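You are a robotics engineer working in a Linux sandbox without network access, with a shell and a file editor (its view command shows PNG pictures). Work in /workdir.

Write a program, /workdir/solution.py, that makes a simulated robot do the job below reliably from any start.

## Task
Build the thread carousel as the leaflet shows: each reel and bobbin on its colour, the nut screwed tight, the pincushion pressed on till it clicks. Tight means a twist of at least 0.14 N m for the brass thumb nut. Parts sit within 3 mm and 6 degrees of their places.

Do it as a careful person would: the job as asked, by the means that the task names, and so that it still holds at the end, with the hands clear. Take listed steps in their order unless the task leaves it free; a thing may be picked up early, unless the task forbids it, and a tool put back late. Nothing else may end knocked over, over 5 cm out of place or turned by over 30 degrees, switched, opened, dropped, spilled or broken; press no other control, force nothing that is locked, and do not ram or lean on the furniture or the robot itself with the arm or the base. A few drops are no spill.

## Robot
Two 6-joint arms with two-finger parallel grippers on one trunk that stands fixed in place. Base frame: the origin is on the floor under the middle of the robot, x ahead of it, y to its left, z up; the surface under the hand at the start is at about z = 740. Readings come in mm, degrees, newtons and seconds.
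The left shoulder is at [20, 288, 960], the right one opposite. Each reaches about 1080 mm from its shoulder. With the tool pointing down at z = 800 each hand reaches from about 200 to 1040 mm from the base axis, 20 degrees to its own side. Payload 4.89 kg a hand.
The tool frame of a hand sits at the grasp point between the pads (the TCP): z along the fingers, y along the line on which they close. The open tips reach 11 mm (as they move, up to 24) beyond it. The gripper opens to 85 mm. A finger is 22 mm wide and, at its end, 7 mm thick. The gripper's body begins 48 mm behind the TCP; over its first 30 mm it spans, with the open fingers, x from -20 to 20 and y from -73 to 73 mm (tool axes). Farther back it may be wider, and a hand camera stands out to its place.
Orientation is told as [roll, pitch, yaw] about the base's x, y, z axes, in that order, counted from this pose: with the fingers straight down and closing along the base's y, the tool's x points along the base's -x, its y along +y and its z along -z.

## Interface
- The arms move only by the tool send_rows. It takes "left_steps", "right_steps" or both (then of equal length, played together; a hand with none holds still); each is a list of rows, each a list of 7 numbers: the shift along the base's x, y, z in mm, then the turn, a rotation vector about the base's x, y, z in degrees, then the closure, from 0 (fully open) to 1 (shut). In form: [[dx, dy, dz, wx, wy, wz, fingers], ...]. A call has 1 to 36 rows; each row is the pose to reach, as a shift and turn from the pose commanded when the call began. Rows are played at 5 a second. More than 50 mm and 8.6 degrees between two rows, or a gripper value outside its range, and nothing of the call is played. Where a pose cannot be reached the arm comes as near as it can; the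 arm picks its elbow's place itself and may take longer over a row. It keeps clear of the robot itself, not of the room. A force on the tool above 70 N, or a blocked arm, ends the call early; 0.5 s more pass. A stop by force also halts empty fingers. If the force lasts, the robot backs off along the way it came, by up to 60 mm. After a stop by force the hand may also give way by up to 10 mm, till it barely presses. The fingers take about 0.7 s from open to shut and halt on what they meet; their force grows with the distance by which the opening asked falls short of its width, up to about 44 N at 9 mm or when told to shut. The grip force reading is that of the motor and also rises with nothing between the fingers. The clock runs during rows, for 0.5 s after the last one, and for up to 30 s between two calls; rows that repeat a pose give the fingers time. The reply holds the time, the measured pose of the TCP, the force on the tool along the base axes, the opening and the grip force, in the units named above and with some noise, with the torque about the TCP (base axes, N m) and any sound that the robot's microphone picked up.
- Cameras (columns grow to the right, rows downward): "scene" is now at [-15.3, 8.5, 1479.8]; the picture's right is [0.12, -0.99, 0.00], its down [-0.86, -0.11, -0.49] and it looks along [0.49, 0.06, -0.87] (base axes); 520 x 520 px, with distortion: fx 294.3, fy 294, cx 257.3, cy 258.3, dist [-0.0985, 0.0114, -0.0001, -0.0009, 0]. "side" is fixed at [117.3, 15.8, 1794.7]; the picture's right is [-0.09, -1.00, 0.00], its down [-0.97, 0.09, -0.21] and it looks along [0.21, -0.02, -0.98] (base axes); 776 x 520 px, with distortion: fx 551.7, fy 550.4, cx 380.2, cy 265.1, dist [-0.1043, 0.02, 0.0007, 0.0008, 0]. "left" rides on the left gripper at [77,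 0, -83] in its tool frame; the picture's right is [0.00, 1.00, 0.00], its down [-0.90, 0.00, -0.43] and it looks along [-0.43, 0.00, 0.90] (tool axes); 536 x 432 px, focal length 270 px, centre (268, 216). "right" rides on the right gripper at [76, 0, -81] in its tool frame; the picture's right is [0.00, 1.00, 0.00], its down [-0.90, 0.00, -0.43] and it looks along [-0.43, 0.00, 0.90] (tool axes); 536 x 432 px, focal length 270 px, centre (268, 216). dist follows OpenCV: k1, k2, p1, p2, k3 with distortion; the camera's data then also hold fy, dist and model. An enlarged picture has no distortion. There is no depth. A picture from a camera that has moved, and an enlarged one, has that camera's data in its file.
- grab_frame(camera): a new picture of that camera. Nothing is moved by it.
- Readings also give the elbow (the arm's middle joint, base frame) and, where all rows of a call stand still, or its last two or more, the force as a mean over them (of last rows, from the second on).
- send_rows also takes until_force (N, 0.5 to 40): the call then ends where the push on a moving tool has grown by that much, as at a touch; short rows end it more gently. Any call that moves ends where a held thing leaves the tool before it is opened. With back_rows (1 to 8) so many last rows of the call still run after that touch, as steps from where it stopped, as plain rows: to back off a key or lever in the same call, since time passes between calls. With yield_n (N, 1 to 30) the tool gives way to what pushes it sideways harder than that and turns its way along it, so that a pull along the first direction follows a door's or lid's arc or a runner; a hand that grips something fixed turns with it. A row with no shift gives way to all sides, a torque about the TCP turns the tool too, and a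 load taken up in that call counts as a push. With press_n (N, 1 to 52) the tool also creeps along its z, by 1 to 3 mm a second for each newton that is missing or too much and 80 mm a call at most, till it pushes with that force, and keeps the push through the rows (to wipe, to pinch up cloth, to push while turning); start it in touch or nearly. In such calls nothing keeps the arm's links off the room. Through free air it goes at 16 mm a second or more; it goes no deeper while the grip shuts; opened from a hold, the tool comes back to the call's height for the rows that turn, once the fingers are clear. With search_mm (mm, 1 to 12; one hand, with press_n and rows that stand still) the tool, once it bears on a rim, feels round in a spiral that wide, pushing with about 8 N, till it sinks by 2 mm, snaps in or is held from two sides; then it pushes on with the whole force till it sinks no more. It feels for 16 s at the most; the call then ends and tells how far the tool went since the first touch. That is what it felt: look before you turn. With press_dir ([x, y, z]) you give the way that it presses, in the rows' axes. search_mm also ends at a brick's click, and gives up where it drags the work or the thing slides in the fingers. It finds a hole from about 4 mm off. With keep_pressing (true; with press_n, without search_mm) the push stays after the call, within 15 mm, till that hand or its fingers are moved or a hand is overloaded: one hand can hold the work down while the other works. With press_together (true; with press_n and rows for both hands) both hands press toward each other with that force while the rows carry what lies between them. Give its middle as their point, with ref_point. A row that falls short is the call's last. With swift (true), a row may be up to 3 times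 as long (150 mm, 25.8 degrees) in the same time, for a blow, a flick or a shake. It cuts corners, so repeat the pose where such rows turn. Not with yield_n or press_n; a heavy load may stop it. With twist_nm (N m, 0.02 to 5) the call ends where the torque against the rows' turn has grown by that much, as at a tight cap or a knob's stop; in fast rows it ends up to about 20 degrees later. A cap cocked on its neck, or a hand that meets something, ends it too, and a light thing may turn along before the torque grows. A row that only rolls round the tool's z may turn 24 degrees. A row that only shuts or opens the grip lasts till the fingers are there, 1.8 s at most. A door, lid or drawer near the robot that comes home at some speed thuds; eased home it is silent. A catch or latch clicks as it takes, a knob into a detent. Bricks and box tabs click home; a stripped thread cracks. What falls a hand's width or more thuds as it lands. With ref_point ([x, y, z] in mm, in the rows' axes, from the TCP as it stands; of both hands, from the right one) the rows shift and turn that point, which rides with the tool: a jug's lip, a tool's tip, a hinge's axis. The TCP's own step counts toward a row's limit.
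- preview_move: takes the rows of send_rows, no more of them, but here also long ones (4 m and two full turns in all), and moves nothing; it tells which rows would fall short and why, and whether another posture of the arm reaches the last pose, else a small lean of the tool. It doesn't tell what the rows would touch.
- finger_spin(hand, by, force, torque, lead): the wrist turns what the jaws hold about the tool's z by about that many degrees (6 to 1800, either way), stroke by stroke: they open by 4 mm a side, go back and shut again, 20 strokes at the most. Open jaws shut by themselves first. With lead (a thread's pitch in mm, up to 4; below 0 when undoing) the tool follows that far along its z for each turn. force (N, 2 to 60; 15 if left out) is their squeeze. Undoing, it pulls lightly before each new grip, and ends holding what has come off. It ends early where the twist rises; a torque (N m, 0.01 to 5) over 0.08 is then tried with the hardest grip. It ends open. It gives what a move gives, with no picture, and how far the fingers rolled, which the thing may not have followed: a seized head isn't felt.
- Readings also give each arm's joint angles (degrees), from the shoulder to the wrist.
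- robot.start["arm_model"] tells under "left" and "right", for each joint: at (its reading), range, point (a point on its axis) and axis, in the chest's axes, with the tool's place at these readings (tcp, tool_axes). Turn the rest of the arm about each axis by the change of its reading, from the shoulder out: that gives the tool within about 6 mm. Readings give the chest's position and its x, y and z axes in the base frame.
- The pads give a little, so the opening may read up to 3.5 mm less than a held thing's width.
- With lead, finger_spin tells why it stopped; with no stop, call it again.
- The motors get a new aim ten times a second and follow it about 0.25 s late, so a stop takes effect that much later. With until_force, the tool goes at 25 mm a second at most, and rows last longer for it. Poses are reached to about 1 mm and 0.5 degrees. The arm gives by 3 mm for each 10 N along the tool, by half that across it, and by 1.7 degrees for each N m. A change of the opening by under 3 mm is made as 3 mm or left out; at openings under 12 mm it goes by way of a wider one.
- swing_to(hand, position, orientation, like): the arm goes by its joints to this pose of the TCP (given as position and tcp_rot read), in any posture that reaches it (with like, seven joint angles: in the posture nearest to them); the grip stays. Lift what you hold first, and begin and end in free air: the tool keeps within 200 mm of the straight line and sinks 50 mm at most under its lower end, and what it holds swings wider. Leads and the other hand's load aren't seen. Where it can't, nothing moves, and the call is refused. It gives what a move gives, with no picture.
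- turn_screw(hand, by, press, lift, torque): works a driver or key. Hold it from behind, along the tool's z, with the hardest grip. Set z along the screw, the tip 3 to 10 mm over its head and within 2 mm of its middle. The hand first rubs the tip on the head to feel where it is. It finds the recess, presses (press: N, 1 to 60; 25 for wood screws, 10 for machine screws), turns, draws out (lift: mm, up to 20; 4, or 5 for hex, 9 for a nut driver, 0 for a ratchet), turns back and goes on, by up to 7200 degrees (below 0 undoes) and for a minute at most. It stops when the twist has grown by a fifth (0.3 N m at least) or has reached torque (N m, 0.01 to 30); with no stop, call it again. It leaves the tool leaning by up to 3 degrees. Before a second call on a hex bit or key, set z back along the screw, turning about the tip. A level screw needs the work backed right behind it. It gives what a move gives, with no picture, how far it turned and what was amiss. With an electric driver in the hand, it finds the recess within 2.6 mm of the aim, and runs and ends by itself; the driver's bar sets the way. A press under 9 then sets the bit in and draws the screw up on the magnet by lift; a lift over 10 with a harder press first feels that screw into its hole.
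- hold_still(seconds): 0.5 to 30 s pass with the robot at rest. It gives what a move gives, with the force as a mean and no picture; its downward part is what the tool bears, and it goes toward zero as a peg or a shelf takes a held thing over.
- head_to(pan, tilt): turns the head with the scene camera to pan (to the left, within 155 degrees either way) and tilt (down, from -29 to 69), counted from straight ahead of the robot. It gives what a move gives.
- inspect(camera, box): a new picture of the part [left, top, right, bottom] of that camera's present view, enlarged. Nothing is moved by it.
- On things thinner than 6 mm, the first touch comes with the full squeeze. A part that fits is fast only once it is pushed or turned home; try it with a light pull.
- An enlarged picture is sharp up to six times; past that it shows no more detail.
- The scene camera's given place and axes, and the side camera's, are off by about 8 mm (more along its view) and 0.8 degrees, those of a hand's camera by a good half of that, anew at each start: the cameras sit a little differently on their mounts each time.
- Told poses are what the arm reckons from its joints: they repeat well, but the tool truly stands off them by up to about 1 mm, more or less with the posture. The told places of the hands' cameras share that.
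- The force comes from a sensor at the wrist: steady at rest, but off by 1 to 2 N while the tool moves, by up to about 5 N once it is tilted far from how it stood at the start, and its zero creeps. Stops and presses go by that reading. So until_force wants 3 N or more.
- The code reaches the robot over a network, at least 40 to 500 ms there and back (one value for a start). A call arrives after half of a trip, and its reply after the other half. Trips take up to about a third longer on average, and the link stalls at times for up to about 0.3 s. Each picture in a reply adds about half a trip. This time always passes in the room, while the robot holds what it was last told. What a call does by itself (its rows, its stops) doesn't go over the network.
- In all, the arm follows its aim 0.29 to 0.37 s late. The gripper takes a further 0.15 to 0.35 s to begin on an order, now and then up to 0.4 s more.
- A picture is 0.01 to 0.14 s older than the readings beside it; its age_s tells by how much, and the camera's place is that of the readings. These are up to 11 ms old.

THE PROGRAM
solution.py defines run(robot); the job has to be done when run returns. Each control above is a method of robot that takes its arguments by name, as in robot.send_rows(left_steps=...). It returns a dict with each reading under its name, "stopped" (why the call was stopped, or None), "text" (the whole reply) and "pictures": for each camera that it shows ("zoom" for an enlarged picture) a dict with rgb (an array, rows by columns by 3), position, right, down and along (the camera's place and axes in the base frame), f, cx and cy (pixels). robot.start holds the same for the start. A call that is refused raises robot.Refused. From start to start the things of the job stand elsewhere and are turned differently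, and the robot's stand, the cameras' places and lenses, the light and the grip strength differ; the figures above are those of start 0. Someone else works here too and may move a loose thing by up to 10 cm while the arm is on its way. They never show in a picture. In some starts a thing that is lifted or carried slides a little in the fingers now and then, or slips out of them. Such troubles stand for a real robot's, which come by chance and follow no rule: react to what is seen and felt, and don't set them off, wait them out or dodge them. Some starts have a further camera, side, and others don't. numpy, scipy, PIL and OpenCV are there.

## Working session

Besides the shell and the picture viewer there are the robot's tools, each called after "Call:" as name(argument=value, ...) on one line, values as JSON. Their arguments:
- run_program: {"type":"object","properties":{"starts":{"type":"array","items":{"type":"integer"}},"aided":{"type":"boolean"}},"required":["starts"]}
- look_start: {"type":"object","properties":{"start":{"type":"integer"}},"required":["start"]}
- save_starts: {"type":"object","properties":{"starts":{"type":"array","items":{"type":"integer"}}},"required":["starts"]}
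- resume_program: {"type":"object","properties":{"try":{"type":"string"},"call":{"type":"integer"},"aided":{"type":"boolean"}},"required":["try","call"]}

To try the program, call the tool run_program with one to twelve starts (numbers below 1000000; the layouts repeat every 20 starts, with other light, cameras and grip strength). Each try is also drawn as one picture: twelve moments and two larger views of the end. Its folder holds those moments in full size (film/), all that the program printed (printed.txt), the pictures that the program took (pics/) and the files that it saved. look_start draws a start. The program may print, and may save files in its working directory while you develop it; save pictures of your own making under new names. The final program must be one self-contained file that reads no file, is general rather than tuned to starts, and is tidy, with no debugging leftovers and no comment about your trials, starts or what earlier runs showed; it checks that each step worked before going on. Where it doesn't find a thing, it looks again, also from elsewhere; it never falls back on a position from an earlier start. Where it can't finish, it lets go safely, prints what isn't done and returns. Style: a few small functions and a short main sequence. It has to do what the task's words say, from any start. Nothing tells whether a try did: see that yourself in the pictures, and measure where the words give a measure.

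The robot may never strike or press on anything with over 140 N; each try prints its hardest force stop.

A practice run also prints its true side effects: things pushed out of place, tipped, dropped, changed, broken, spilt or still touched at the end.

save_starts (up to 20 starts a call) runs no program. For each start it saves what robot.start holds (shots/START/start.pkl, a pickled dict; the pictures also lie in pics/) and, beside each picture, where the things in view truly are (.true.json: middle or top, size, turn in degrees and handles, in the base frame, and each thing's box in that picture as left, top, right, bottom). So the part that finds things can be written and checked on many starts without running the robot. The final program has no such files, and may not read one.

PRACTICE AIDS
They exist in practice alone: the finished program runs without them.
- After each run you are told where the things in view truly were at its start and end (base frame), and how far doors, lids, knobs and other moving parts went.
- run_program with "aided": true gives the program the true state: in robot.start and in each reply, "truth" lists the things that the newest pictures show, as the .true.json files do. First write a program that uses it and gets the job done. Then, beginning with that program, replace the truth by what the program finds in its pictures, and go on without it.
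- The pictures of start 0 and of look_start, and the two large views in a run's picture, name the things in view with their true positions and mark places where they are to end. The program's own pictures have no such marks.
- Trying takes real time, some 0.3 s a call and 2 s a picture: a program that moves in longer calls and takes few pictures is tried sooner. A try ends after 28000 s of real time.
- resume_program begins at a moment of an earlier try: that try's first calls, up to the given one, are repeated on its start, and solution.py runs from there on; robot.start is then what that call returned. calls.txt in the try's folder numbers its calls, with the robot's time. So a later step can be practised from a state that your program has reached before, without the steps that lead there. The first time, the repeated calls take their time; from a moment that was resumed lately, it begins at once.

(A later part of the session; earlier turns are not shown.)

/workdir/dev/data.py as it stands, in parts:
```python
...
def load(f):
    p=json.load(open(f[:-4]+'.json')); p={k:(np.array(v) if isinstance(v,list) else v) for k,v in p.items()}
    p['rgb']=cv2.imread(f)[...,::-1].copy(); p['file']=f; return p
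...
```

```bash
cd /workdir; ls; ls dev; ls runs; cat dev/p1_vision.py
```

```text
dev
pics
runs
shots
solution.py
start0
data.py
e1.py
e2.py
e3.py
lib0.py
mont.py
p1_vision.py
t1.py
t2.py
t3.py
t4.py
t5.py
vis.py
002_start0
003_start0
004_start0
004_start10
004_start17
004_start5
005_start0
"""Builds the thread carousel in the leaflet's order, guided by the hand cameras and the wrist force.

Lengths are in mm, angles in degrees. A pose is (TCP position, yaw, tilt); a positive tilt raises
the camera's side of the hand. A part's place is the middle of its top face.
"""
from collections import namedtuple
from dataclasses import dataclass

import cv2
import numpy as np
from scipy.ndimage import gaussian_filter1d, maximum_filter
from scipy.optimize import least_squares, linear_sum_assignment
from scipy.spatial.transform import Rotation
import pickle, time  # dbg
np.set_printoptions(precision=2, suppress=True, linewidth=200)  # dbg
LOG = [None, 0.]  # dbg
def log(*a):  # dbg
    LOG[0] = LOG[0] or open('log.txt', 'w')  # dbg
    print(f'{LOG[1]:6.1f}', *[round(float(x), 2) if isinstance(x, (float, np.floating)) else x for x in a], file=LOG[0], flush=True)  # dbg

UP = np.array([0., 0., 1.])
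TABLE = 740.        # height of the mat
TRAY_FLOOR = 5.     # height of a tray's floor over the mat
TIP = TABLE + 173   # height of the spindle's tip
TRAVEL = TIP + 57   # TCP height at which anything held clears the spindle

# circles: radii of the edges on the top face; base: radius of the bottom edge;
# depth: how far the fingertips go below the top face. A turntable is known by its hub.
Kind = namedtuple('Kind', 'radius height circles base depth')
KINDS = {
    'ring': Kind(15, 10, (15, 4.45), 15, 8),
    'spacer': Kind(11, 40, (11, 4.45), 11, 12),
    'collar': Kind(12, 12, (12, 4.45), 12, 9.5),
    'nut': Kind(15, 14, (14.7, 4.1), 14.7, 10),
    'reel': Kind(14.7, 38, (14.7, 10.8, 3.2), 14.7, 17),
    'bobbin': Kind(10.2, 12, (10.2, 2.92), 10.2, 9.8),
    'pincushion': Kind(22.3, 30, (22.3,), 20, 18),
    'large turntable': Kind(12, 28, (12, 4.3), None, 17.5),
    'small turntable': Kind(10.3, 26, (10.3, 4.3), None, 14),
    'large patch': Kind(17.3, 8, (17.3,), None, 0),
    'small patch': Kind(13, 6, (13,), None, 0),
}
Disc = namedtuple('Disc', 'radius patch pitch peg')     # pitch: radius of the pegs' circle
DISCS = {'large turntable': Disc(71.5, 'large patch', 52, 28),
         'small turntable': Disc(54, 'small patch', 39.3, 11)}
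HUES = {'red': 356, 'orange': 26, 'yellow': 52, 'green': 138, 'blue': 216, 'purple': 272}
COLOURS = list(HUES)    # as they follow each other on a turntable, anticlockwise


class Trouble(Exception):
    """A step didn't work out and is worth another try."""


@dataclass(eq=False)
class Part:
    kind: str
    top: np.ndarray
    tint: complex = 0
    colour: str = None
    yaw: float = 0.     # a turntable's: the direction of its red peg


# ---------------------------------------------------------------- geometry

def spin(vector):
    return Rotation.from_rotvec(vector, degrees=True).as_matrix()


def axes(yaw, tilt=0., roll=0.):
    """The tool's axes as columns."""
    return Rotation.from_euler('xyz', [roll, tilt, yaw], degrees=True).as_matrix() * [-1, 1, -1]


def heading(angle):
    a = np.radians(angle)
    return np.stack([np.cos(a), np.sin(a), 0 * a], -1)


def bearing(vector):
    return np.degrees(np.arctan2(vector[1], vector[0]))


def wrap(angle):
    return (angle + 180) % 360 - 180


def apart(a, b):
    return np.linalg.norm((a - b)[..., :2], axis=-1)


def at_height(point, z):
    return np.array([point[0], point[1], z], float)


def grid(centre, half, res):
    t = np.arange(-round(half / res), round(half / res) + 1) * res
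    x, y = np.meshgrid(t, t, indexing='ij')
    return np.stack([x, y, 0 * x], -1) + centre


def vertex(a, b, c):
    """Offset of the peak of a parabola through three samples."""
    return np.clip((a - c) / (2 * (a + c - 2 * b) - 1e-9), -1, 1)


# ---------------------------------------------------------------- pictures

class View:
    """A picture and its camera; fix is the camera's offset (shift, turn) from its told pose."""

    def __init__(self, picture, fix=np.zeros(6)):
        self.rgb = np.asarray(picture['rgb'], np.float32)
        self.f = picture['f']
        self.centre = np.array([picture['cx'], picture['cy']]) - .5
        self.dist = picture.get('dist', (0, 0))
        told = np.array([picture[k] for k in ('right', 'down', 'along')]).T
        self.told = np.array(picture['position']), Rotation.from_matrix(told).as_matrix()
        self.mend(fix)

    def mend(self, fix):
        self.eye = self.told[0] + self.told[1] @ fix[:3]
        self.axes = self.told[1] @ spin(fix[3:])

    def project(self, points):
        q = (points - self.eye) @ self.axes
        q = q[..., :2] / np.maximum(q[..., 2:], 1e-3)
        r2 = np.minimum((q * q).sum(-1, keepdims=True), 2)
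        return q * (1 + r2 * (self.dist[0] + r2 * self.dist[1])) * self.f + self.centre

    def sample(self, points, image=None):
        uv = self.project(points).astype(np.float32)
        return cv2.remap(self.rgb if image is None else image, uv[..., 0], uv[..., 1],
                         cv2.INTER_LINEAR, borderMode=cv2.BORDER_REPLICATE)

    def ray(self, pixel):
        d = self.axes @ np.append((pixel - self.centre) / self.f, 1)
        return d / np.linalg.norm(d)

    def point(self, pixel, z):
        d = self.ray(pixel)
        return self.eye + d * (z - self.eye[2]) / d[2]

    def grain(self, point):
        """The size of a pixel at a point."""
        return np.linalg.norm(point - self.eye) / self.f

    def plan(self, centre, half, res):
        """The picture redrawn on the level plane through centre, and that plane's points."""
        points = grid(centre, half, res)
        blur = .4 * res / self.grain(centre)
        return self.sample(points, cv2.GaussianBlur(self.rgb, (0, 0), blur)), points


def edge_field(image, floor=2.):
    """Edge directions as doubled angles (cos, sin), of length 1 on the crest of a clear edge."""
    image = cv2.GaussianBlur(16 * np.sqrt(image + 8), (0, 0), .6)
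    gx, gy = cv2.Sobel(image, -1, 0, 1) / 8, cv2.Sobel(image, -1, 1, 0) / 8
    norm = cv2.dilate((gx * gx + gy * gy).sum(-1), np.ones((3, 3))) + floor ** 2
    return (gx * gx - gy * gy).sum(-1) / norm, (2 * gx * gy).sum(-1) / norm


def match(field, points, normals):
    """How well an outline (points in pixels, with normals) fits an edge field at each place."""
    n = int(np.abs(points).max()) + 3
    cell, angle = np.floor(points + n).astype(int), 2 * np.arctan2(normals[:, 1], normals[:, 0])
    score = 0
    for layer, wave in zip(field, (np.cos(angle), np.sin(angle))):
        kernel = np.zeros((2 * n + 1, 2 * n + 1), np.float32)
        for corner in ((0, 0), (0, 1), (1, 0), (1, 1)):
            share = np.prod(1 - np.abs(points + n - cell - corner), 1)
            np.add.at(kernel, tuple((cell + corner).T), share * wave / len(points))
        score = score + cv2.filter2D(layer, -1, kernel, borderType=cv2.BORDER_CONSTANT)
    return score


def match_circles(field, radii):
    normals = heading(np.arange(0, 360, 3.))[:, :2]
    return match(field, np.vstack([r * normals for r in radii]), np.vstack([normals] * len(radii)))


def peaks(score, points, least, spacing):
    """The local maxima of a score map as (score, point), the best first."""
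    res = points[1, 0, 0] - points[0, 0, 0]
    best = (score == maximum_filter(score, int(spacing / res))) & (score > least)
    found = [(score[i, j], points[i, j] + res * np.array(
        [vertex(*score[i - 1:i + 2, j]), vertex(*score[i, j - 1:j + 2]), 0]))
        for i, j in np.argwhere(best[1:-1, 1:-1]) + 1]
    return sorted(found, key=lambda peak: -peak[0])


def tint(rgb):
    """Colours as complex numbers: the angle is the hue, the length the saturation."""
    r, g, b = np.moveaxis(rgb, -1, 0)
    return (r - (g + b) / 2 + .866j * (g - b)) / (rgb.max(-1) + 8)


def hue_gap(shade, hue):
    return abs(wrap(np.angle(shade, deg=True) - hue))


def triangulate(sights):
    """The point nearest to the rays of (view, pixel) pairs."""
    across = [np.eye(3) - np.outer(ray, ray) for ray in (view.ray(pixel) for view, pixel in sights)]
    return np.linalg.solve(sum(across), sum(a @ view.eye for a, (view, _) in zip(across, sights)))


# ---------------------------------------------------------------- finding things

def find_foot(view):
    """The middle of the foot in a picture of the whole table: a brown disc ringed by green mat."""
    image, points = view.plan(np.array([600, 0, TABLE + 16]), 520, 4)
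    brown = np.clip((image[..., 0] - image[..., 1]) / (image[..., :2].sum(-1) + 8), -.08, .08) / .08
    r = np.linalg.norm(grid(0, 92, 4), axis=-1)
    inside, around = (r < 66) / (r < 66).sum(), (abs(r - 86) < 6) / (abs(r - 86) < 6).sum()
    found = peaks(cv2.filter2D(brown, -1, inside - around), points, 1.2, 80)
    return found[0][1] if found else None


def sightings(view, centre):
    """Everything round in a picture that may be a part's top: (kind, score, pixel)."""
    image, points = view.plan(at_height(centre, TABLE + 15), 290, 1)
    field, found = edge_field(image), []
    for kind, size in KINDS.items():
        scale = (view.eye[2] - TABLE - 15) / (view.eye[2] - TABLE - 3 - size.height)
        score = match_circles(field, scale * np.array(size.circles))
        found += [(kind, s, view.project(p)) for s, p in peaks(score, points, .36, 14)]
    return found


def tracks(views, seen, tolerance, least):
    """Groups the sightings of one thing in several views: (kind, summed score, sights)."""
    found = []
    for kind, size in KINDS.items():
        rest = sorted(((score, view, pixel, view.point(pixel, TABLE + 3 + size.height))
                       for view, sights in zip(views, seen) for k, score, pixel in sights
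                       if k == kind and score > least), key=lambda s: -s[0])
        while rest:
            near = apart(np.array([s[3] for s in rest]), rest[0][3]) < tolerance
            best = {s[1]: s for s, close in zip(rest[::-1], near[::-1]) if close}.values()
            found.append((kind, sum(s[0] for s in best), [s[1:3] for s in best]))
            rest = [s for s, close in zip(rest, near) if not close]
    return found


def pad_edges(views, tcp, tool):
    """Where the far edge and the tip of each open pad show: (pixel, point, normal) in tool axes."""
    grey = np.mean([np.sqrt(view.rgb.mean(-1) + 8) for view in views], 0) ** 2
    t, found = np.arange(-8, 8.1, .2), []
    for y in (-42.6, 42.6):
        for mid, out, along in np.array([[[-11, y, -7], [-1, 0, 0], [0, 0, 11]],
                                         [[0, y, 11], [0, 0, 1], [4, 0, 0]]]):
            strip = mid + t[:, None, None] * out + np.linspace(-1, 1, 21)[:, None] * along
            rise = gaussian_filter1d(views[0].sample(strip @ tool.T + tcp, grey).mean(1), 2, order=1)
            i = np.argmax(rise[1:-1]) + 1
            edge = mid + (t[i] + .2 * vertex(*rise[i - 1:i + 2])) * out
            found.append((views[0].project(tool @ edge + tcp), mid, out))
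    return found


def calibrate(views, seen, tcp, tool):
    """The camera's offset that makes the views agree with each other and with the open fingers."""
    things = [sights for _, _, sights in tracks(views, seen, 18, .52) if len(sights) > 2]
    if len(things) < 4:
        raise Trouble('too few parts in view to check the camera by')

    def misfit(fix, pads):
        for view in views:
            view.mend(fix)
        errors = [fix / [5, 5, 5, .5, .5, .5]]
        for sights in things:
            point = triangulate(sights)
            errors += [np.arcsinh(2 * (view.project(point) - pixel)) / 1.5 for view, pixel in sights]
        for pixel, mid, out in pads:
            eye, ray = tool.T @ (views[0].eye - tcp), tool.T @ views[0].ray(pixel)
            errors.append([(eye + ray * (mid[1] - eye[1]) / ray[1] - mid) @ out / .25])
        return np.concatenate(errors)

    fix, pads = np.zeros(6), []
    for _ in range(3):
        fix = least_squares(misfit, fix, loss='soft_l1', args=(pads,)).x
        e = misfit(fix, pads)  # dbg
        pads = pad_edges(views, tcp, tool)
    log('calib', fix, len(things), np.median(abs(e)), e[-4:] * .25)  # dbg
    return fix


def wheel(views, kind, top):
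    """The direction of a turntable's red patch, and how well its six colours show there."""
    disc, yaws = DISCS[kind], np.arange(0, 360, .5)
    patch = KINDS[disc.patch]
    middles = (top - (KINDS[kind].height - patch.height) * UP
               + disc.pitch * heading(yaws[:, None] + 60 * np.arange(6)))
    hues = np.exp(-1j * np.radians(list(HUES.values())))[:, None]
    score = 0
    for view in views:
        for share, weight in ((.55, .5), (.88, .5), (1.12, -1)):
            points = middles[:, :, None] + share * patch.radius * heading(np.arange(0, 360, 15.))
            shade = tint(view.sample(points.reshape(len(yaws), -1, 3))).reshape(len(yaws), 6, -1)
            score = score + weight * (shade * hues).real.mean((1, 2)) / len(views)
    return yaws[np.argmax(score)], score.max()


def top_colour(views, kind, top):
    """The tint and the brightness of a part, taken where the light doesn't wash it out."""
    size, pixels = KINDS[kind], []
    for view in views:
        side = heading(bearing(view.eye - top) + np.linspace(-40, 40, 12))
        pixels.append(view.sample(top + np.array([.62 * size.radius * heading(np.arange(0, 360, 30.)),
                                                  size.radius * side - .3 * size.height * UP])))
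    pixels = np.reshape(pixels, (-1, 3))
    shades = tint(pixels)
    weights = (abs(shades) ** 2 + 1e-3) * np.where(pixels.max(1) > 250, .2, 1)
    return np.average(shades, weights=weights), np.median(pixels.max(1))


def looks_like(kind, shade, light):
    if kind == 'ring':
        return abs(shade) < .28 and light > 110
    if kind == 'collar':
        return abs(shade) < .28 and light < 135
    hue, spread = {'spacer': (20, 22), 'nut': (45, 17), 'pincushion': (356, 18)}.get(kind, (0, 180))
    return abs(shade) > .2 and hue_gap(shade, hue) <= spread


def find_parts(views, seen):
    """The upright parts that several views agree on, the surest first."""
    candidates = []
    for kind, score, sights in tracks(views, seen, 7, 0):
        if len(sights) < 2 or 'patch' in kind:
            continue
        part, showing = Part(kind, triangulate(sights)), [view for view, _ in sights]
        if abs(part.top[2] - KINDS[kind].height - TABLE - TRAY_FLOOR / 2) > 6.5:
            continue
        if kind in DISCS:
            part.yaw, fit = wheel(showing, kind, part.top)
            part.note = (score, fit)  # dbg
            if fit > .12:
                candidates.append((10 + fit, part))
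        else:
            part.tint, light = top_colour(showing, kind, part.top)
            part.note = (score, len(sights), light)  # dbg
            if looks_like(kind, part.tint, light) and score / len(sights) > .46:
                candidates.append((score, part))
    parts = []
    for _, part in sorted(candidates, key=lambda c: -c[0]):
        if all(apart(part.top, other.top) > spread(part) + spread(other) - 4 for other in parts):
            parts.append(part)
    return parts


def spread(part):
    return DISCS[part.kind].radius if part.kind in DISCS else KINDS[part.kind].radius


def name_colours(parts, colours):
    """Deals the colours out to the parts, each at most once."""
    gaps = np.array([[hue_gap(part.tint, HUES[c]) for c in colours] for part in parts])
    for i, j in zip(*linear_sum_assignment(np.minimum(gaps, 40).reshape(len(parts), len(colours)) ** 2)):
        parts[i].colour = colours[j] if gaps[i, j] < 24 else None
```

```bash
cd /workdir; cat dev/lib0.py; echo ------; cat dev/t5.py; echo ------; cat dev/vis.py; echo -----; cat dev/data.py; echo ----; cat dev/mont.py
```

```text
import numpy as np, cv2, pickle, time
from scipy.spatial.transform import Rotation as Rot
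R0=np.diag([-1.,1,-1])
def rot(roll=0,pitch=0,yaw=0): return Rot.from_euler('xyz',[roll,pitch,yaw],degrees=True).as_matrix()@R0
class Arm:
    def __init__(s,robot,side):
        s.robot,s.side=robot,side; s.r=robot.start; s.g=0.
    @property
    def p(s): return np.array(s.r[s.side+'_position'],float)
    @property
    def R(s): return rot(*s.r[s.side+'_tcp_rot'])
    def go(s,p=None,R=None,g=None,step=40,hold=1,**kw):
        p=s.p if p is None else np.array(p,float); R=s.R if R is None else R
        if g is not None: s.g=g
        d=p-s.p; w=Rot.from_matrix(R@s.R.T).as_rotvec(degrees=True)
        n=int(max(1,np.ceil(np.linalg.norm(d)/step),np.ceil(np.linalg.norm(w)/8)))
        rows=[[*(d*k/n),*(w*k/n),s.g] for k in range(1,n+1)]
        rows+=[rows[-1]]*hold
        s.r=s.robot.send_rows(**{s.side+'_steps':[[float(v) for v in r] for r in rows]},**kw)
        if s.r['stopped']: print('stopped',s.r['stopped'])
        return s.r
    def aim(s,target,dist,tilt=0,yaw=0):
        R=rot(0,25.5-tilt,yaw)
        along=R@np.array([-.43,0,.903]); cam=np.array(target)-along*dist
        return s.go(cam-R@np.array([77,0,-83.]),R)
    def snap(s,zoom=1):
        if zoom==1: return s.robot.grab_frame(camera=s.side)
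        return s.robot.inspect(camera=s.side,box=[268-268/zoom,216-216/zoom,268+268/zoom,216+216/zoom])
def truth(r):
    for t in r.get('truth',[]): print('   ',t)
------
from data import *; from p1_vision import *; import sys
import p1_vision
LOG[0]=sys.stdout
for i in range(20):
    s=pickle.load(open(f'../shots/{i}/start.pkl','rb'))
    t=[t for t in json.load(open(f'../shots/{i}/pics/000_side.true.json'))['things'] if 'foot' in t['name']][0]
    f=find_foot(View(s['pictures']['scene'])); print(i,None if f is None else (f-t['centre'])[:2].round(),end='; ')
print()
for n0 in (0,5,10,17):
  r=f'004_start{n0}'; s0=pickle.load(open(f'../shots/{n0}/start.pkl','rb'))
  T=pickle.load(open(f'../runs/{r}/truth.pkl','rb'))
  th=list({(t['name'],tuple(t['centre'])):t for x in T for t in x}.values())
  F=np.array([t for t in th if 'foot' in t['name']][0]['centre'])
  for side,dy in (('left',275),('right',-275)):
    t0=time.time()
    V=[View(load(f)) for f in pics(r,side)[1:]]; c=np.array([F[0],F[1]+dy,755])
    v0=View(s0['pictures'][side]); Rs=axes(*s0[side+'_tcp_rot'][::-1]); ps=np.array(s0[side+'_position'])
    R=V[0].axes@v0.axes.T@Rs; p=V[0].eye-R@Rs.T@(v0.eye-ps)
    seen=[sightings(v,c) for v in V]
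    fix=calibrate(V,seen,p,R); pickle.dump(fix,open(f'/tmp/fix_{r}_{side}.pkl','wb'))
    P=find_parts(V,seen)
    for k in('reel','bobbin'): name_colours([q for q in P if q.kind==k],COLOURS)
    for q in sorted(P,key=lambda q:q.kind):
        t=min(th,key=lambda t:apart(q.top,np.array(t['centre']))); d=apart(q.top,np.array(t['centre']))
        if n0 in(17,) or (d>5 and side=='left') or (d<5 and (q.kind not in t['name'] or (q.colour or '') not in t['name'])): print('  ',q.kind,q.colour,q.top,int(np.angle(q.tint,deg=1)),round(abs(q.tint),2),q.yaw,np.array(q.note),t['name'] if d<5 else '')
    print(r,side,len(P),round(time.time()-t0,1),[(q.colour,int(np.angle(q.tint,deg=1))) for q in sorted(P,key=lambda q:q.colour or '') if q.colour])
------
import numpy as np, cv2
from collections import namedtuple
from scipy.optimize import least_squares
from scipy.spatial.transform import Rotation as Rot
from scipy.ndimage import maximum_filter
TABLE=740
Kind=namedtuple('Kind','radius height rings')
KINDS={'ring':Kind(15,10,(15,4.45)),'collar':Kind(12,12,(12,4.45)),'spacer':Kind(11,40,(11,4.45)),
 'nut':Kind(14,14,(13.6,4)),'reel':Kind(14.5,38,(14.5,10.7,3)),'bobbin':Kind(10,12,(10,2.9)),
 'pincushion':Kind(23,30,(23,)),'large':Kind(12,36,(12,4.45)),'small':Kind(11,26,(11,4.45)),
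 'lpatch':Kind(17,8,(17,)),'spatch':Kind(12.7,7,(12.7,))}
class View:
    def __init__(s,pic,fix=np.zeros(6)):
        s.pic=pic; s.rgb=pic['rgb'].astype(np.float32); s.f=pic['f']; s.c=np.array([pic['cx'],pic['cy']])-0.5
        s.told=Rot.from_matrix(np.array([s.pic[k] for k in('right','down','along')]).T).as_matrix()
        s.mend(fix)
    def mend(s,fix):
        s.pos=s.pic['position']+s.told@fix[:3]; s.A=s.told@Rot.from_rotvec(fix[3:],degrees=True).as_matrix()
        return s
    def project(s,P):
        q=(P-s.pos)@s.A
        return q[...,:2]/np.maximum(q[...,2:],1e-3)*s.f+s.c
    def sample(s,P):
        uv=s.project(P).astype(np.float32)
        return cv2.remap(s.rgb,uv[...,0],uv[...,1],cv2.INTER_LINEAR,borderMode=cv2.BORDER_REPLICATE)
    def ray(s,uv):
        d=np.append((uv-s.c)/s.f,1); return s.A@d/np.linalg.norm(d)
    def at(s,uv,z):
        d=s.ray(uv); return s.pos+d*(z-s.pos[2])/d[2]
def grid(c,half,res):
    t=np.arange(-round(half/res),round(half/res)+1)*res
    X,Y=np.meshgrid(t,t,indexing='ij'); return np.stack([X,Y,0*X],-1)+c
def edges(img,floor=2.):
    img=cv2.GaussianBlur(16*np.sqrt(img+8),(0,0),.6)
    gx=cv2.Sobel(img,-1,0,1)/8; gy=cv2.Sobel(img,-1,1,0)/8
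    e=(gx*gx+gy*gy).sum(-1)
    n=cv2.dilate(e,np.ones((3,3)))+floor**2
    return (gx*gx-gy*gy).sum(-1)/n,(2*gx*gy).sum(-1)/n
def ring_kernel(radii):
    n=int(max(radii))+3; X,Y=np.mgrid[-n:n+1,-n:n+1]; d=np.hypot(X,Y); a=2*np.arctan2(Y,X)
    w=sum((lambda k:k/k.sum())(np.exp(-((d-r)/.5)**2/2)) for r in radii)/len(radii)
    return (w*np.cos(a)).astype('f4'),(w*np.sin(a)).astype('f4')
def vertex(a,b,c): return (a-c)/(2*(a+c-2*b)-1e-9)
def sightings(view,c,half,res,kinds,least=.4):
    G=grid(c,half,res); e0,e1=edges(view.sample(G)); out=[]
    for k in kinds:
        K=KINDS[k]; sc=(view.pos[2]-c[2])/(view.pos[2]-TABLE-4-K.height)
        k0,k1=ring_kernel([r*sc/res for r in K.rings])
        S=cv2.filter2D(e0,-1,k0)+cv2.filter2D(e1,-1,k1)
        for i,j in np.argwhere(((S==maximum_filter(S,int(16/res)))&(S>least))[1:-1,1:-1])+1:
            out.append((k,S[i,j],view.project(G[i,j]+res*np.array([vertex(*S[i-1:i+2,j]),vertex(*S[i,j-1:j+2]),0]))))
    return out
def triangulate(obs):
    M=[np.eye(3)-np.outer(v.ray(uv),v.ray(uv)) for v,uv in obs]
    return np.linalg.solve(sum(M),sum(m@v.pos for m,(v,uv) in zip(M,obs)))
def tracks(views,seen,tol,least):
    out=[]
    for k in KINDS:
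        rows=[(s,n,uv,v.at(uv,TABLE+4+KINDS[k].height)) for n,(v,S) in enumerate(zip(views,seen)) for kk,s,uv in S if kk==k and s>least]
        rows.sort(key=lambda r:-r[0])
        while rows:
            near=[r for r in rows if np.linalg.norm(r[3]-rows[0][3])<tol]
            rows=[r for r in rows if np.linalg.norm(r[3]-rows[0][3])>=tol]
            best={r[1]:r for r in near[::-1]}
            out.append((k,[r[0] for r in best.values()],[(views[n],r[2]) for n,r in best.items()]))
    return out
def calibrate(views,seen):
    T=[o for k,s,o in tracks(views,seen,16,.55) if len(o)>=3]
    def misfit(fix):
        for v in views: v.mend(fix)
        return np.concatenate([(v.project(P)-uv)/.3 for o in T for P in [triangulate(o)] for v,uv in o]+[fix/[4,4,4,.5,.5,.5]])
    r=least_squares(misfit,np.zeros(6),loss='soft_l1',diff_step=None)
    r=least_squares(misfit,r.x,loss='cauchy')
    e=misfit(r.x)
    return r.x,len(T),np.median(abs(e))*.3
PAD=dict(x=-11.,z=11.,y=42.6)
def pad_marks(views,p,R):
    """views[0] was taken at tool pose p,R"""
    v=views[0]; marks=[]; t=np.arange(-8,8.01,.2)
    grey=np.mean([np.sqrt(w.rgb.mean(-1)+8) for w in views],0).astype('f4')
    for y in (-PAD['y'],PAD['y']):
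        for mid,out,along in (([PAD['x'],y,-7],[-1,0,0],[0,0,11]),([0,y,PAD['z']],[0,0,1],[4,0,0])):
            Q=np.array(mid)+t[:,None,None]*np.array(out)+np.linspace(-1,1,21)[:,None]*np.array(along)
            uv=v.project(Q@R.T+p).astype('f4')
            prof=cv2.remap(grey,uv[...,0],uv[...,1],1).mean(1)**2
            g=np.convolve(np.gradient(prof),np.hanning(9),'same'); i=np.argmax(g[2:-2])+2
            marks.append((v.project(R@(mid+(t[i]+.2*vertex(*g[i-1:i+2]))*np.array(out))+p),np.array(mid),np.array(out)))
    return marks
def calibrate(views,seen,p,R):
    T=[o for k,s,o in tracks(views,seen,18,.55) if len(o)>=3]
    def misfit(fix,marks):
        for v in views: v.mend(fix)
        e=[(v.project(P)-uv)/.3 for o in T for P in [triangulate(o)] for v,uv in o]+[fix/[5,5,5,.5,.5,.5]]
        for uv,mid,out in marks:
            o,d=R.T@(views[0].pos-p),R.T@views[0].ray(uv)
            e.append([(o+d*(mid[1]-o[1])/d[1]-mid)@out/.2])
        return np.concatenate(e)
    fix,marks=np.zeros(6),[]
    for _ in range(3):
        fix=least_squares(misfit,fix,loss='soft_l1',args=(marks,),f_scale=1).x
        e=misfit(fix,marks); marks=pad_marks(views,p,R)
    return fix,len(T),np.median(abs(e))*.3,e[-4:]*.2
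R0=np.diag([-1.,1,-1])
def rot(roll=0,pitch=0,yaw=0): return Rot.from_euler('xyz',[roll,pitch,yaw],degrees=True).as_matrix()@R0
def basis(lean): return Rot.from_rotvec([*lean,0],degrees=True).as_matrix()
def rim_points(view,c,B,r,band,n=90):
    a=np.linspace(0,2*np.pi,n,endpoint=False); U=np.stack([np.cos(a),np.sin(a),0*a],-1)@B.T
    px=np.linalg.norm(c-view.pos)/view.f; step=px/2
    t=np.arange(-np.ceil(band/step)-4,np.ceil(band/step)+5)*step
    T=np.cross(B[:,2],U)
    img=np.mean([view.sample(c+(r+t)[None,:,None]*U[:,None]+k*px*T[:,None]) for k in (-1.5,-.5,.5,1.5)],0)
    from scipy.ndimage import gaussian_filter1d
    g=np.linalg.norm(gaussian_filter1d(img,2,axis=1,order=1),axis=-1)/np.sqrt(img.mean((1,2))+30)[:,None]
    i=np.argmax((g*(1-.5*(t/t[-1])**2))[:,4:-4],1)+4; k=np.arange(n)
    d=t[i]+step*np.clip(vertex(g[k,i-1],g[k,i],g[k,i+1]),-1,1)
    return c+(r+d)[:,None]*U, g[k,i]
def measure(view,c,r,band):
    c=np.array(c,float)
    for b in (band,band/2,band/4):
        P,w=rim_points(view,c,np.eye(3),r,b)
        s=least_squares(lambda x:np.hypot(*(P[:,:2]-x[:2]).T)-x[2],[*c[:2],r],loss='cauchy',f_scale=.08)
        c[:2]=s.x[:2]; r=s.x[2]
    return c,r,np.median(abs(s.fun))
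-----
import cv2,glob,json,os,numpy as np
def load(f):
    p=json.load(open(f[:-4]+'.json')); p={k:(np.array(v) if isinstance(v,list) else v) for k,v in p.items()}
    p['rgb']=cv2.imread(f)[...,::-1].copy(); p['file']=f; return p
def pics(run,cam='*'):
    d=glob.glob(f'/workdir/runs/{run}')[0]
    return sorted(glob.glob(d+f'/pics/*_{cam}.png'),key=lambda f:int(os.path.basename(f).split('_')[0]))
----
import cv2,glob,sys,numpy as np,os
def mont(files,out,cols=3,w=536,h=432):
    ims=[]
    for f in files:
        im=cv2.imread(f) if isinstance(f,str) else f
        s=min(w/im.shape[1],h/im.shape[0]); im=cv2.resize(im,None,fx=s,fy=s,interpolation=cv2.INTER_AREA if s<1 else cv2.INTER_CUBIC)
        c=np.zeros((h,w,3),np.uint8); c[:min(h,im.shape[0]),:min(w,im.shape[1])]=im[:h,:w]
        if isinstance(f,str): cv2.putText(c,os.path.basename(f)[:-4],(4,16),0,.5,(255,0,255),1)
        ims.append(c)
    while len(ims)%cols: ims.append(np.zeros((h,w,3),np.uint8))
    cv2.imwrite(out,np.vstack([np.hstack(ims[i:i+cols]) for i in range(0,len(ims),cols)]))
if __name__=='__main__':
    run=glob.glob(f'/workdir/runs/{int(sys.argv[1]):03d}_*')[0]
    cols=int(sys.argv[2]); w=int(sys.argv[3])
    fs=[]
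    for a in sys.argv[4:]:
        lo,hi=(a.split('-')+[a])[:2]
        fs+=[f for f in sorted(glob.glob(run+'/pics/*.png'),key=lambda f:int(os.path.basename(f).split('_')[0])) if int(lo)<=int(os.path.basename(f).split('_')[0])<=int(hi)]
    mont(fs,'/tmp/a.png',cols,w,w*432//536); print(len(fs))
```

View /workdir/start0/pics/000_side.png

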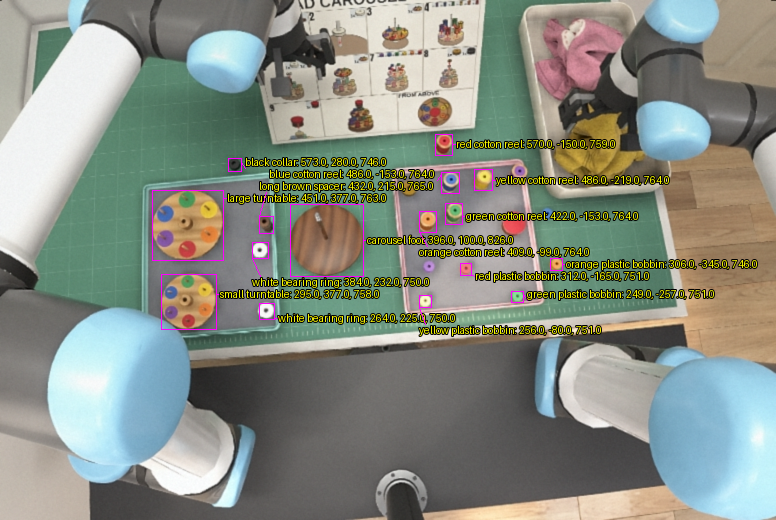

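```bash
cd /workdir; cat dev/e3.py; echo; cat runs/005_start0/calls.txt | cut -c1-150; python3 dev/mont.py 5 3 440 30-62; python3 -c "
import json
for t in json.load(open('shots/0/pics/000_side.true.json'))['things']: print(t)
"
```

```text
def run(robot):
    log=open('log.txt','w')
    def P(*a): print(*a,file=log,flush=True)
    L,Rr=Arm(robot,'left'),Arm(robot,'right')
    def st(a,t=''):
        r=a.r; s=a.side; P(t,r['time'],r[s+'_position'],r[s+'_tcp_rot'],'F',r[s+'_contact_force'],'w',r[s+'_grip_width'],r[s+'_grip_force'],r['stopped'],[l for l in r['text'].split('\n') if ':' not in l or 'sound' in l or 'hear' in l])
    L.go([450,450,1100]); Rr.go([400,-200,950],rot())
    for g in (.2,.4,.5,.6,.7,.8,.9,1,.6):
        Rr.go(g=g,hold=4); st(Rr,g)
    # small steps
    for d in (.3,.3,-.5,1,-.2):
        Rr.go(Rr.p+[d,d,d]); st(Rr,d)
    # rim probe with closed fingers
    Rr.go([280,-200,800],rot(),g=1); st(Rr)
    Rr.go([280,-200,760],step=1.5,until_force=3); st(Rr,'floor')
    Rr.go([280,-200,800]); st(Rr)
    Rr.go([340,-44,800],rot(0,0,90)); st(Rr)
    Rr.go([340,-44,765],step=1.5,until_force=3); st(Rr,'rim')
    Rr.go([340,-44,860],g=.5); st(Rr)
    # reel
    Rr.go([409,-99,830],rot(0,0,45),g=.52); st(Rr); Rr.snap()
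    Rr.go([409,-99,787],step=5,until_force=5); st(Rr)
    Rr.go(g=.75,hold=0); st(Rr,'grip')
    robot.inspect(camera='right',box=[200,200,336,340])
    Rr.go([409,-99,870]); st(Rr)
    robot.inspect(camera='right',box=[200,200,336,340])
    Rr.go([409,-99,965],rot()); Rr.go([396+77,100,965]); st(Rr); Rr.snap()
    robot.inspect(camera='right',box=[223,50,313,122])
    Rr.go([396+77+30,150,965]); robot.inspect(camera='right',box=[110,0,230,96])
    Rr.go([396,100,985]); robot.inspect(camera='right',box=[200,190,336,340])
    Rr.go([409,-99,965]); Rr.go([409,-99,800]); Rr.go([409,-99,782],step=1.5,until_force=3); st(Rr,'down')
    Rr.go(g=.52,hold=0); st(Rr); Rr.go([409,-99,900]); 
    # pincushion
    Rr.go([390,-268,830],rot(0,0,90),g=.3); Rr.snap(3); Rr.go([390,-268,772],step=5,until_force=5); st(Rr)
    Rr.go(g=.6,hold=0); st(Rr,'grip'); Rr.go([390,-268,900]); robot.inspect(camera='right',box=[180,190,356,350])
    Rr.go([390,-200,960],rot(0,60,-90)); L.go([390,250,1100]); L.aim([390,-200,960],250,100,-90); L.snap(3)
    L.go([450,450,1100],rot())
    Rr.go([390,-268,900],rot(0,0,90)); Rr.go([390,-268,780]); Rr.go([390,-268,765],step=1.5,until_force=3); st(Rr,'down'); Rr.go(g=.3,hold=0); Rr.go([390,-268,950])
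    P(robot.preview_move(right_steps=[[700,0,0,0,0,0,0]])['text']); P(robot.preview_move(right_steps=[[10,0,0,0,0,0,0]]))

1 3.0 s send_rows
2 5.1 s send_rows
3 7.3 s send_rows
4 9.6 s send_rows
5 11.8 s send_rows
6 14.1 s send_rows
7 16.4 s send_rows
8 18.7 s send_rows
9 20.8 s send_rows
10 23.1 s send_rows
11 25.6 s send_rows
12 26.8 s send_rows
13 28.1 s send_rows
14 29.4 s send_rows
15 30.6 s send_rows
16 31.9 s send_rows
17 34.0 s send_rows
18 39.5 s send_rows
19 40.7 s send_rows
20 44.2 s send_rows
21 48.6 s send_rows
22 50.3 s send_rows
23 52.6 s send_rows
24 52.8 s grab_frame
25 55.8 s send_rows
26 57.4 s send_rows
27 57.7 s inspect
28 59.5 s send_rows
29 59.7 s inspect
30 62.0 s send_rows
31 64.3 s send_rows
32 64.5 s grab_frame
33 64.9 s inspect
34 66.4 s send_rows
35 66.7 s inspect
36 68.6 s send_rows
37 68.8 s inspect
38 71.2 s send_rows
39 73.3 s send_rows
40 76.2 s send_rows
41 77.7 s send_rows
42 79.3 s send_rows
43 82.8 s send_rows
44 83.0 s inspect
45 86.6 s send_rows
46 89.0 s send_rows
47 90.8 s send_rows
48 91.0 s inspect
49 94.2 s send_rows
50 96.4 s send_rows
51 100.3 s send_rows
52 100.5 s inspect
53 104.4 s send_rows
54 107.5 s send_rows
55 109.3 s send_rows
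56 111.5 s send_rows
57 112.9 s send_rows
58 115.0 s send_rows
59 115.2 s preview_move
60 115.5 s preview_move
9
{'name': 'carousel foot', 'centre': [396.0, 100.0, 826.0], 'size': [144.0, 144.0, 173.0], 'yaw': -10.0, 'tilt': 0, 'foot_top_z': [740.0, 913.0], 'box': [290, 204, 363, 276]}
{'name': 'white bearing ring', 'centre': [264.0, 225.0, 750.0], 'size': [30.0, 30.0, 10.0], 'yaw': 79.0, 'tilt': 0, 'foot_top_z': [745.0, 755.0], 'box': [259, 303, 274, 319]}
{'name': 'large turntable', 'centre': [451.0, 377.0, 763.0], 'size': [143.0, 143.0, 36.0], 'yaw': -90.0, 'tilt': 0, 'foot_top_z': [745.0, 781.0], 'box': [152, 190, 223, 260]}
{'name': 'long brown spacer', 'centre': [432.0, 215.0, 765.0], 'size': [22.0, 22.0, 40.0], 'yaw': 116.0, 'tilt': 0, 'foot_top_z': [745.0, 785.0], 'box': [259, 216, 273, 233]}
{'name': 'white bearing ring', 'centre': [384.0, 232.0, 750.0], 'size': [30.0, 30.0, 10.0], 'yaw': -40.0, 'tilt': 0, 'foot_top_z': [745.0, 755.0], 'box': [252, 242, 268, 258]}
{'name': 'small turntable', 'centre': [295.0, 377.0, 758.0], 'size': [107.0, 107.0, 26.0], 'yaw': -90.0, 'tilt': 0, 'foot_top_z': [745.0, 771.0], 'box': [161, 274, 216, 329]}
{'name': 'black collar', 'centre': [573.0, 280.0, 746.0], 'size': [24.0, 24.0, 12.0], 'yaw': -118.0, 'tilt': 0, 'foot_top_z': [740.0, 752.0], 'box': [228, 158, 241, 171]}
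{'name': 'red cotton reel', 'centre': [570.0, -150.0, 759.0], 'size': [29.0, 29.0, 38.0], 'yaw': 39.0, 'tilt': 0, 'foot_top_z': [740.0, 778.0], 'box': [435, 134, 452, 155]}
{'name': 'red plastic bobbin', 'centre': [312.0, -165.0, 751.0], 'size': [20.0, 20.0, 12.0], 'yaw': -10.0, 'tilt': 0, 'foot_top_z': [745.0, 757.0], 'box': [460, 263, 471, 275]}
{'name': 'orange cotton reel', 'centre': [409.0, -99.0, 764.0], 'size': [29.0, 29.0, 38.0], 'yaw': -2.0, 'tilt': 0, 'foot_top_z': [745.0, 783.0], 'box': [419, 211, 436, 232]}
{'name': 'orange plastic bobbin', 'centre': [306.0, -345.0, 746.0], 'size': [20.0, 20.0, 12.0], 'yaw': 6.0, 'tilt': 0, 'foot_top_z': [740.0, 752.0], 'box': [550, 258, 562, 270]}
{'name': 'yellow cotton reel', 'centre': [486.0, -219.0, 764.0], 'size': [29.0, 29.0, 38.0], 'yaw': -90.0, 'tilt': 0, 'foot_top_z': [745.0, 783.0], 'box': [474, 169, 492, 190]}
{'name': 'yellow plastic bobbin', 'centre': [256.0, -80.0, 751.0], 'size': [20.0, 20.0, 12.0], 'yaw': -11.0, 'tilt': 0, 'foot_top_z': [745.0, 757.0], 'box': [419, 295, 431, 307]}
{'name': 'green cotton reel', 'centre': [422.0, -153.0, 764.0], 'size': [29.0, 29.0, 38.0], 'yaw': -90.0, 'tilt': 0, 'foot_top_z': [745.0, 783.0], 'box': [445, 203, 462, 224]}
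{'name': 'green plastic bobbin', 'centre': [249.0, -257.0, 751.0], 'size': [20.0, 20.0, 12.0], 'yaw': 56.0, 'tilt': 0, 'foot_top_z': [745.0, 757.0], 'box': [511, 291, 523, 302]}
{'name': 'blue cotton reel', 'centre': [486.0, -153.0, 764.0], 'size': [29.0, 29.0, 38.0], 'yaw': -90.0, 'tilt': 0, 'foot_top_z': [745.0, 783.0], 'box': [441, 172, 459, 193]}
```

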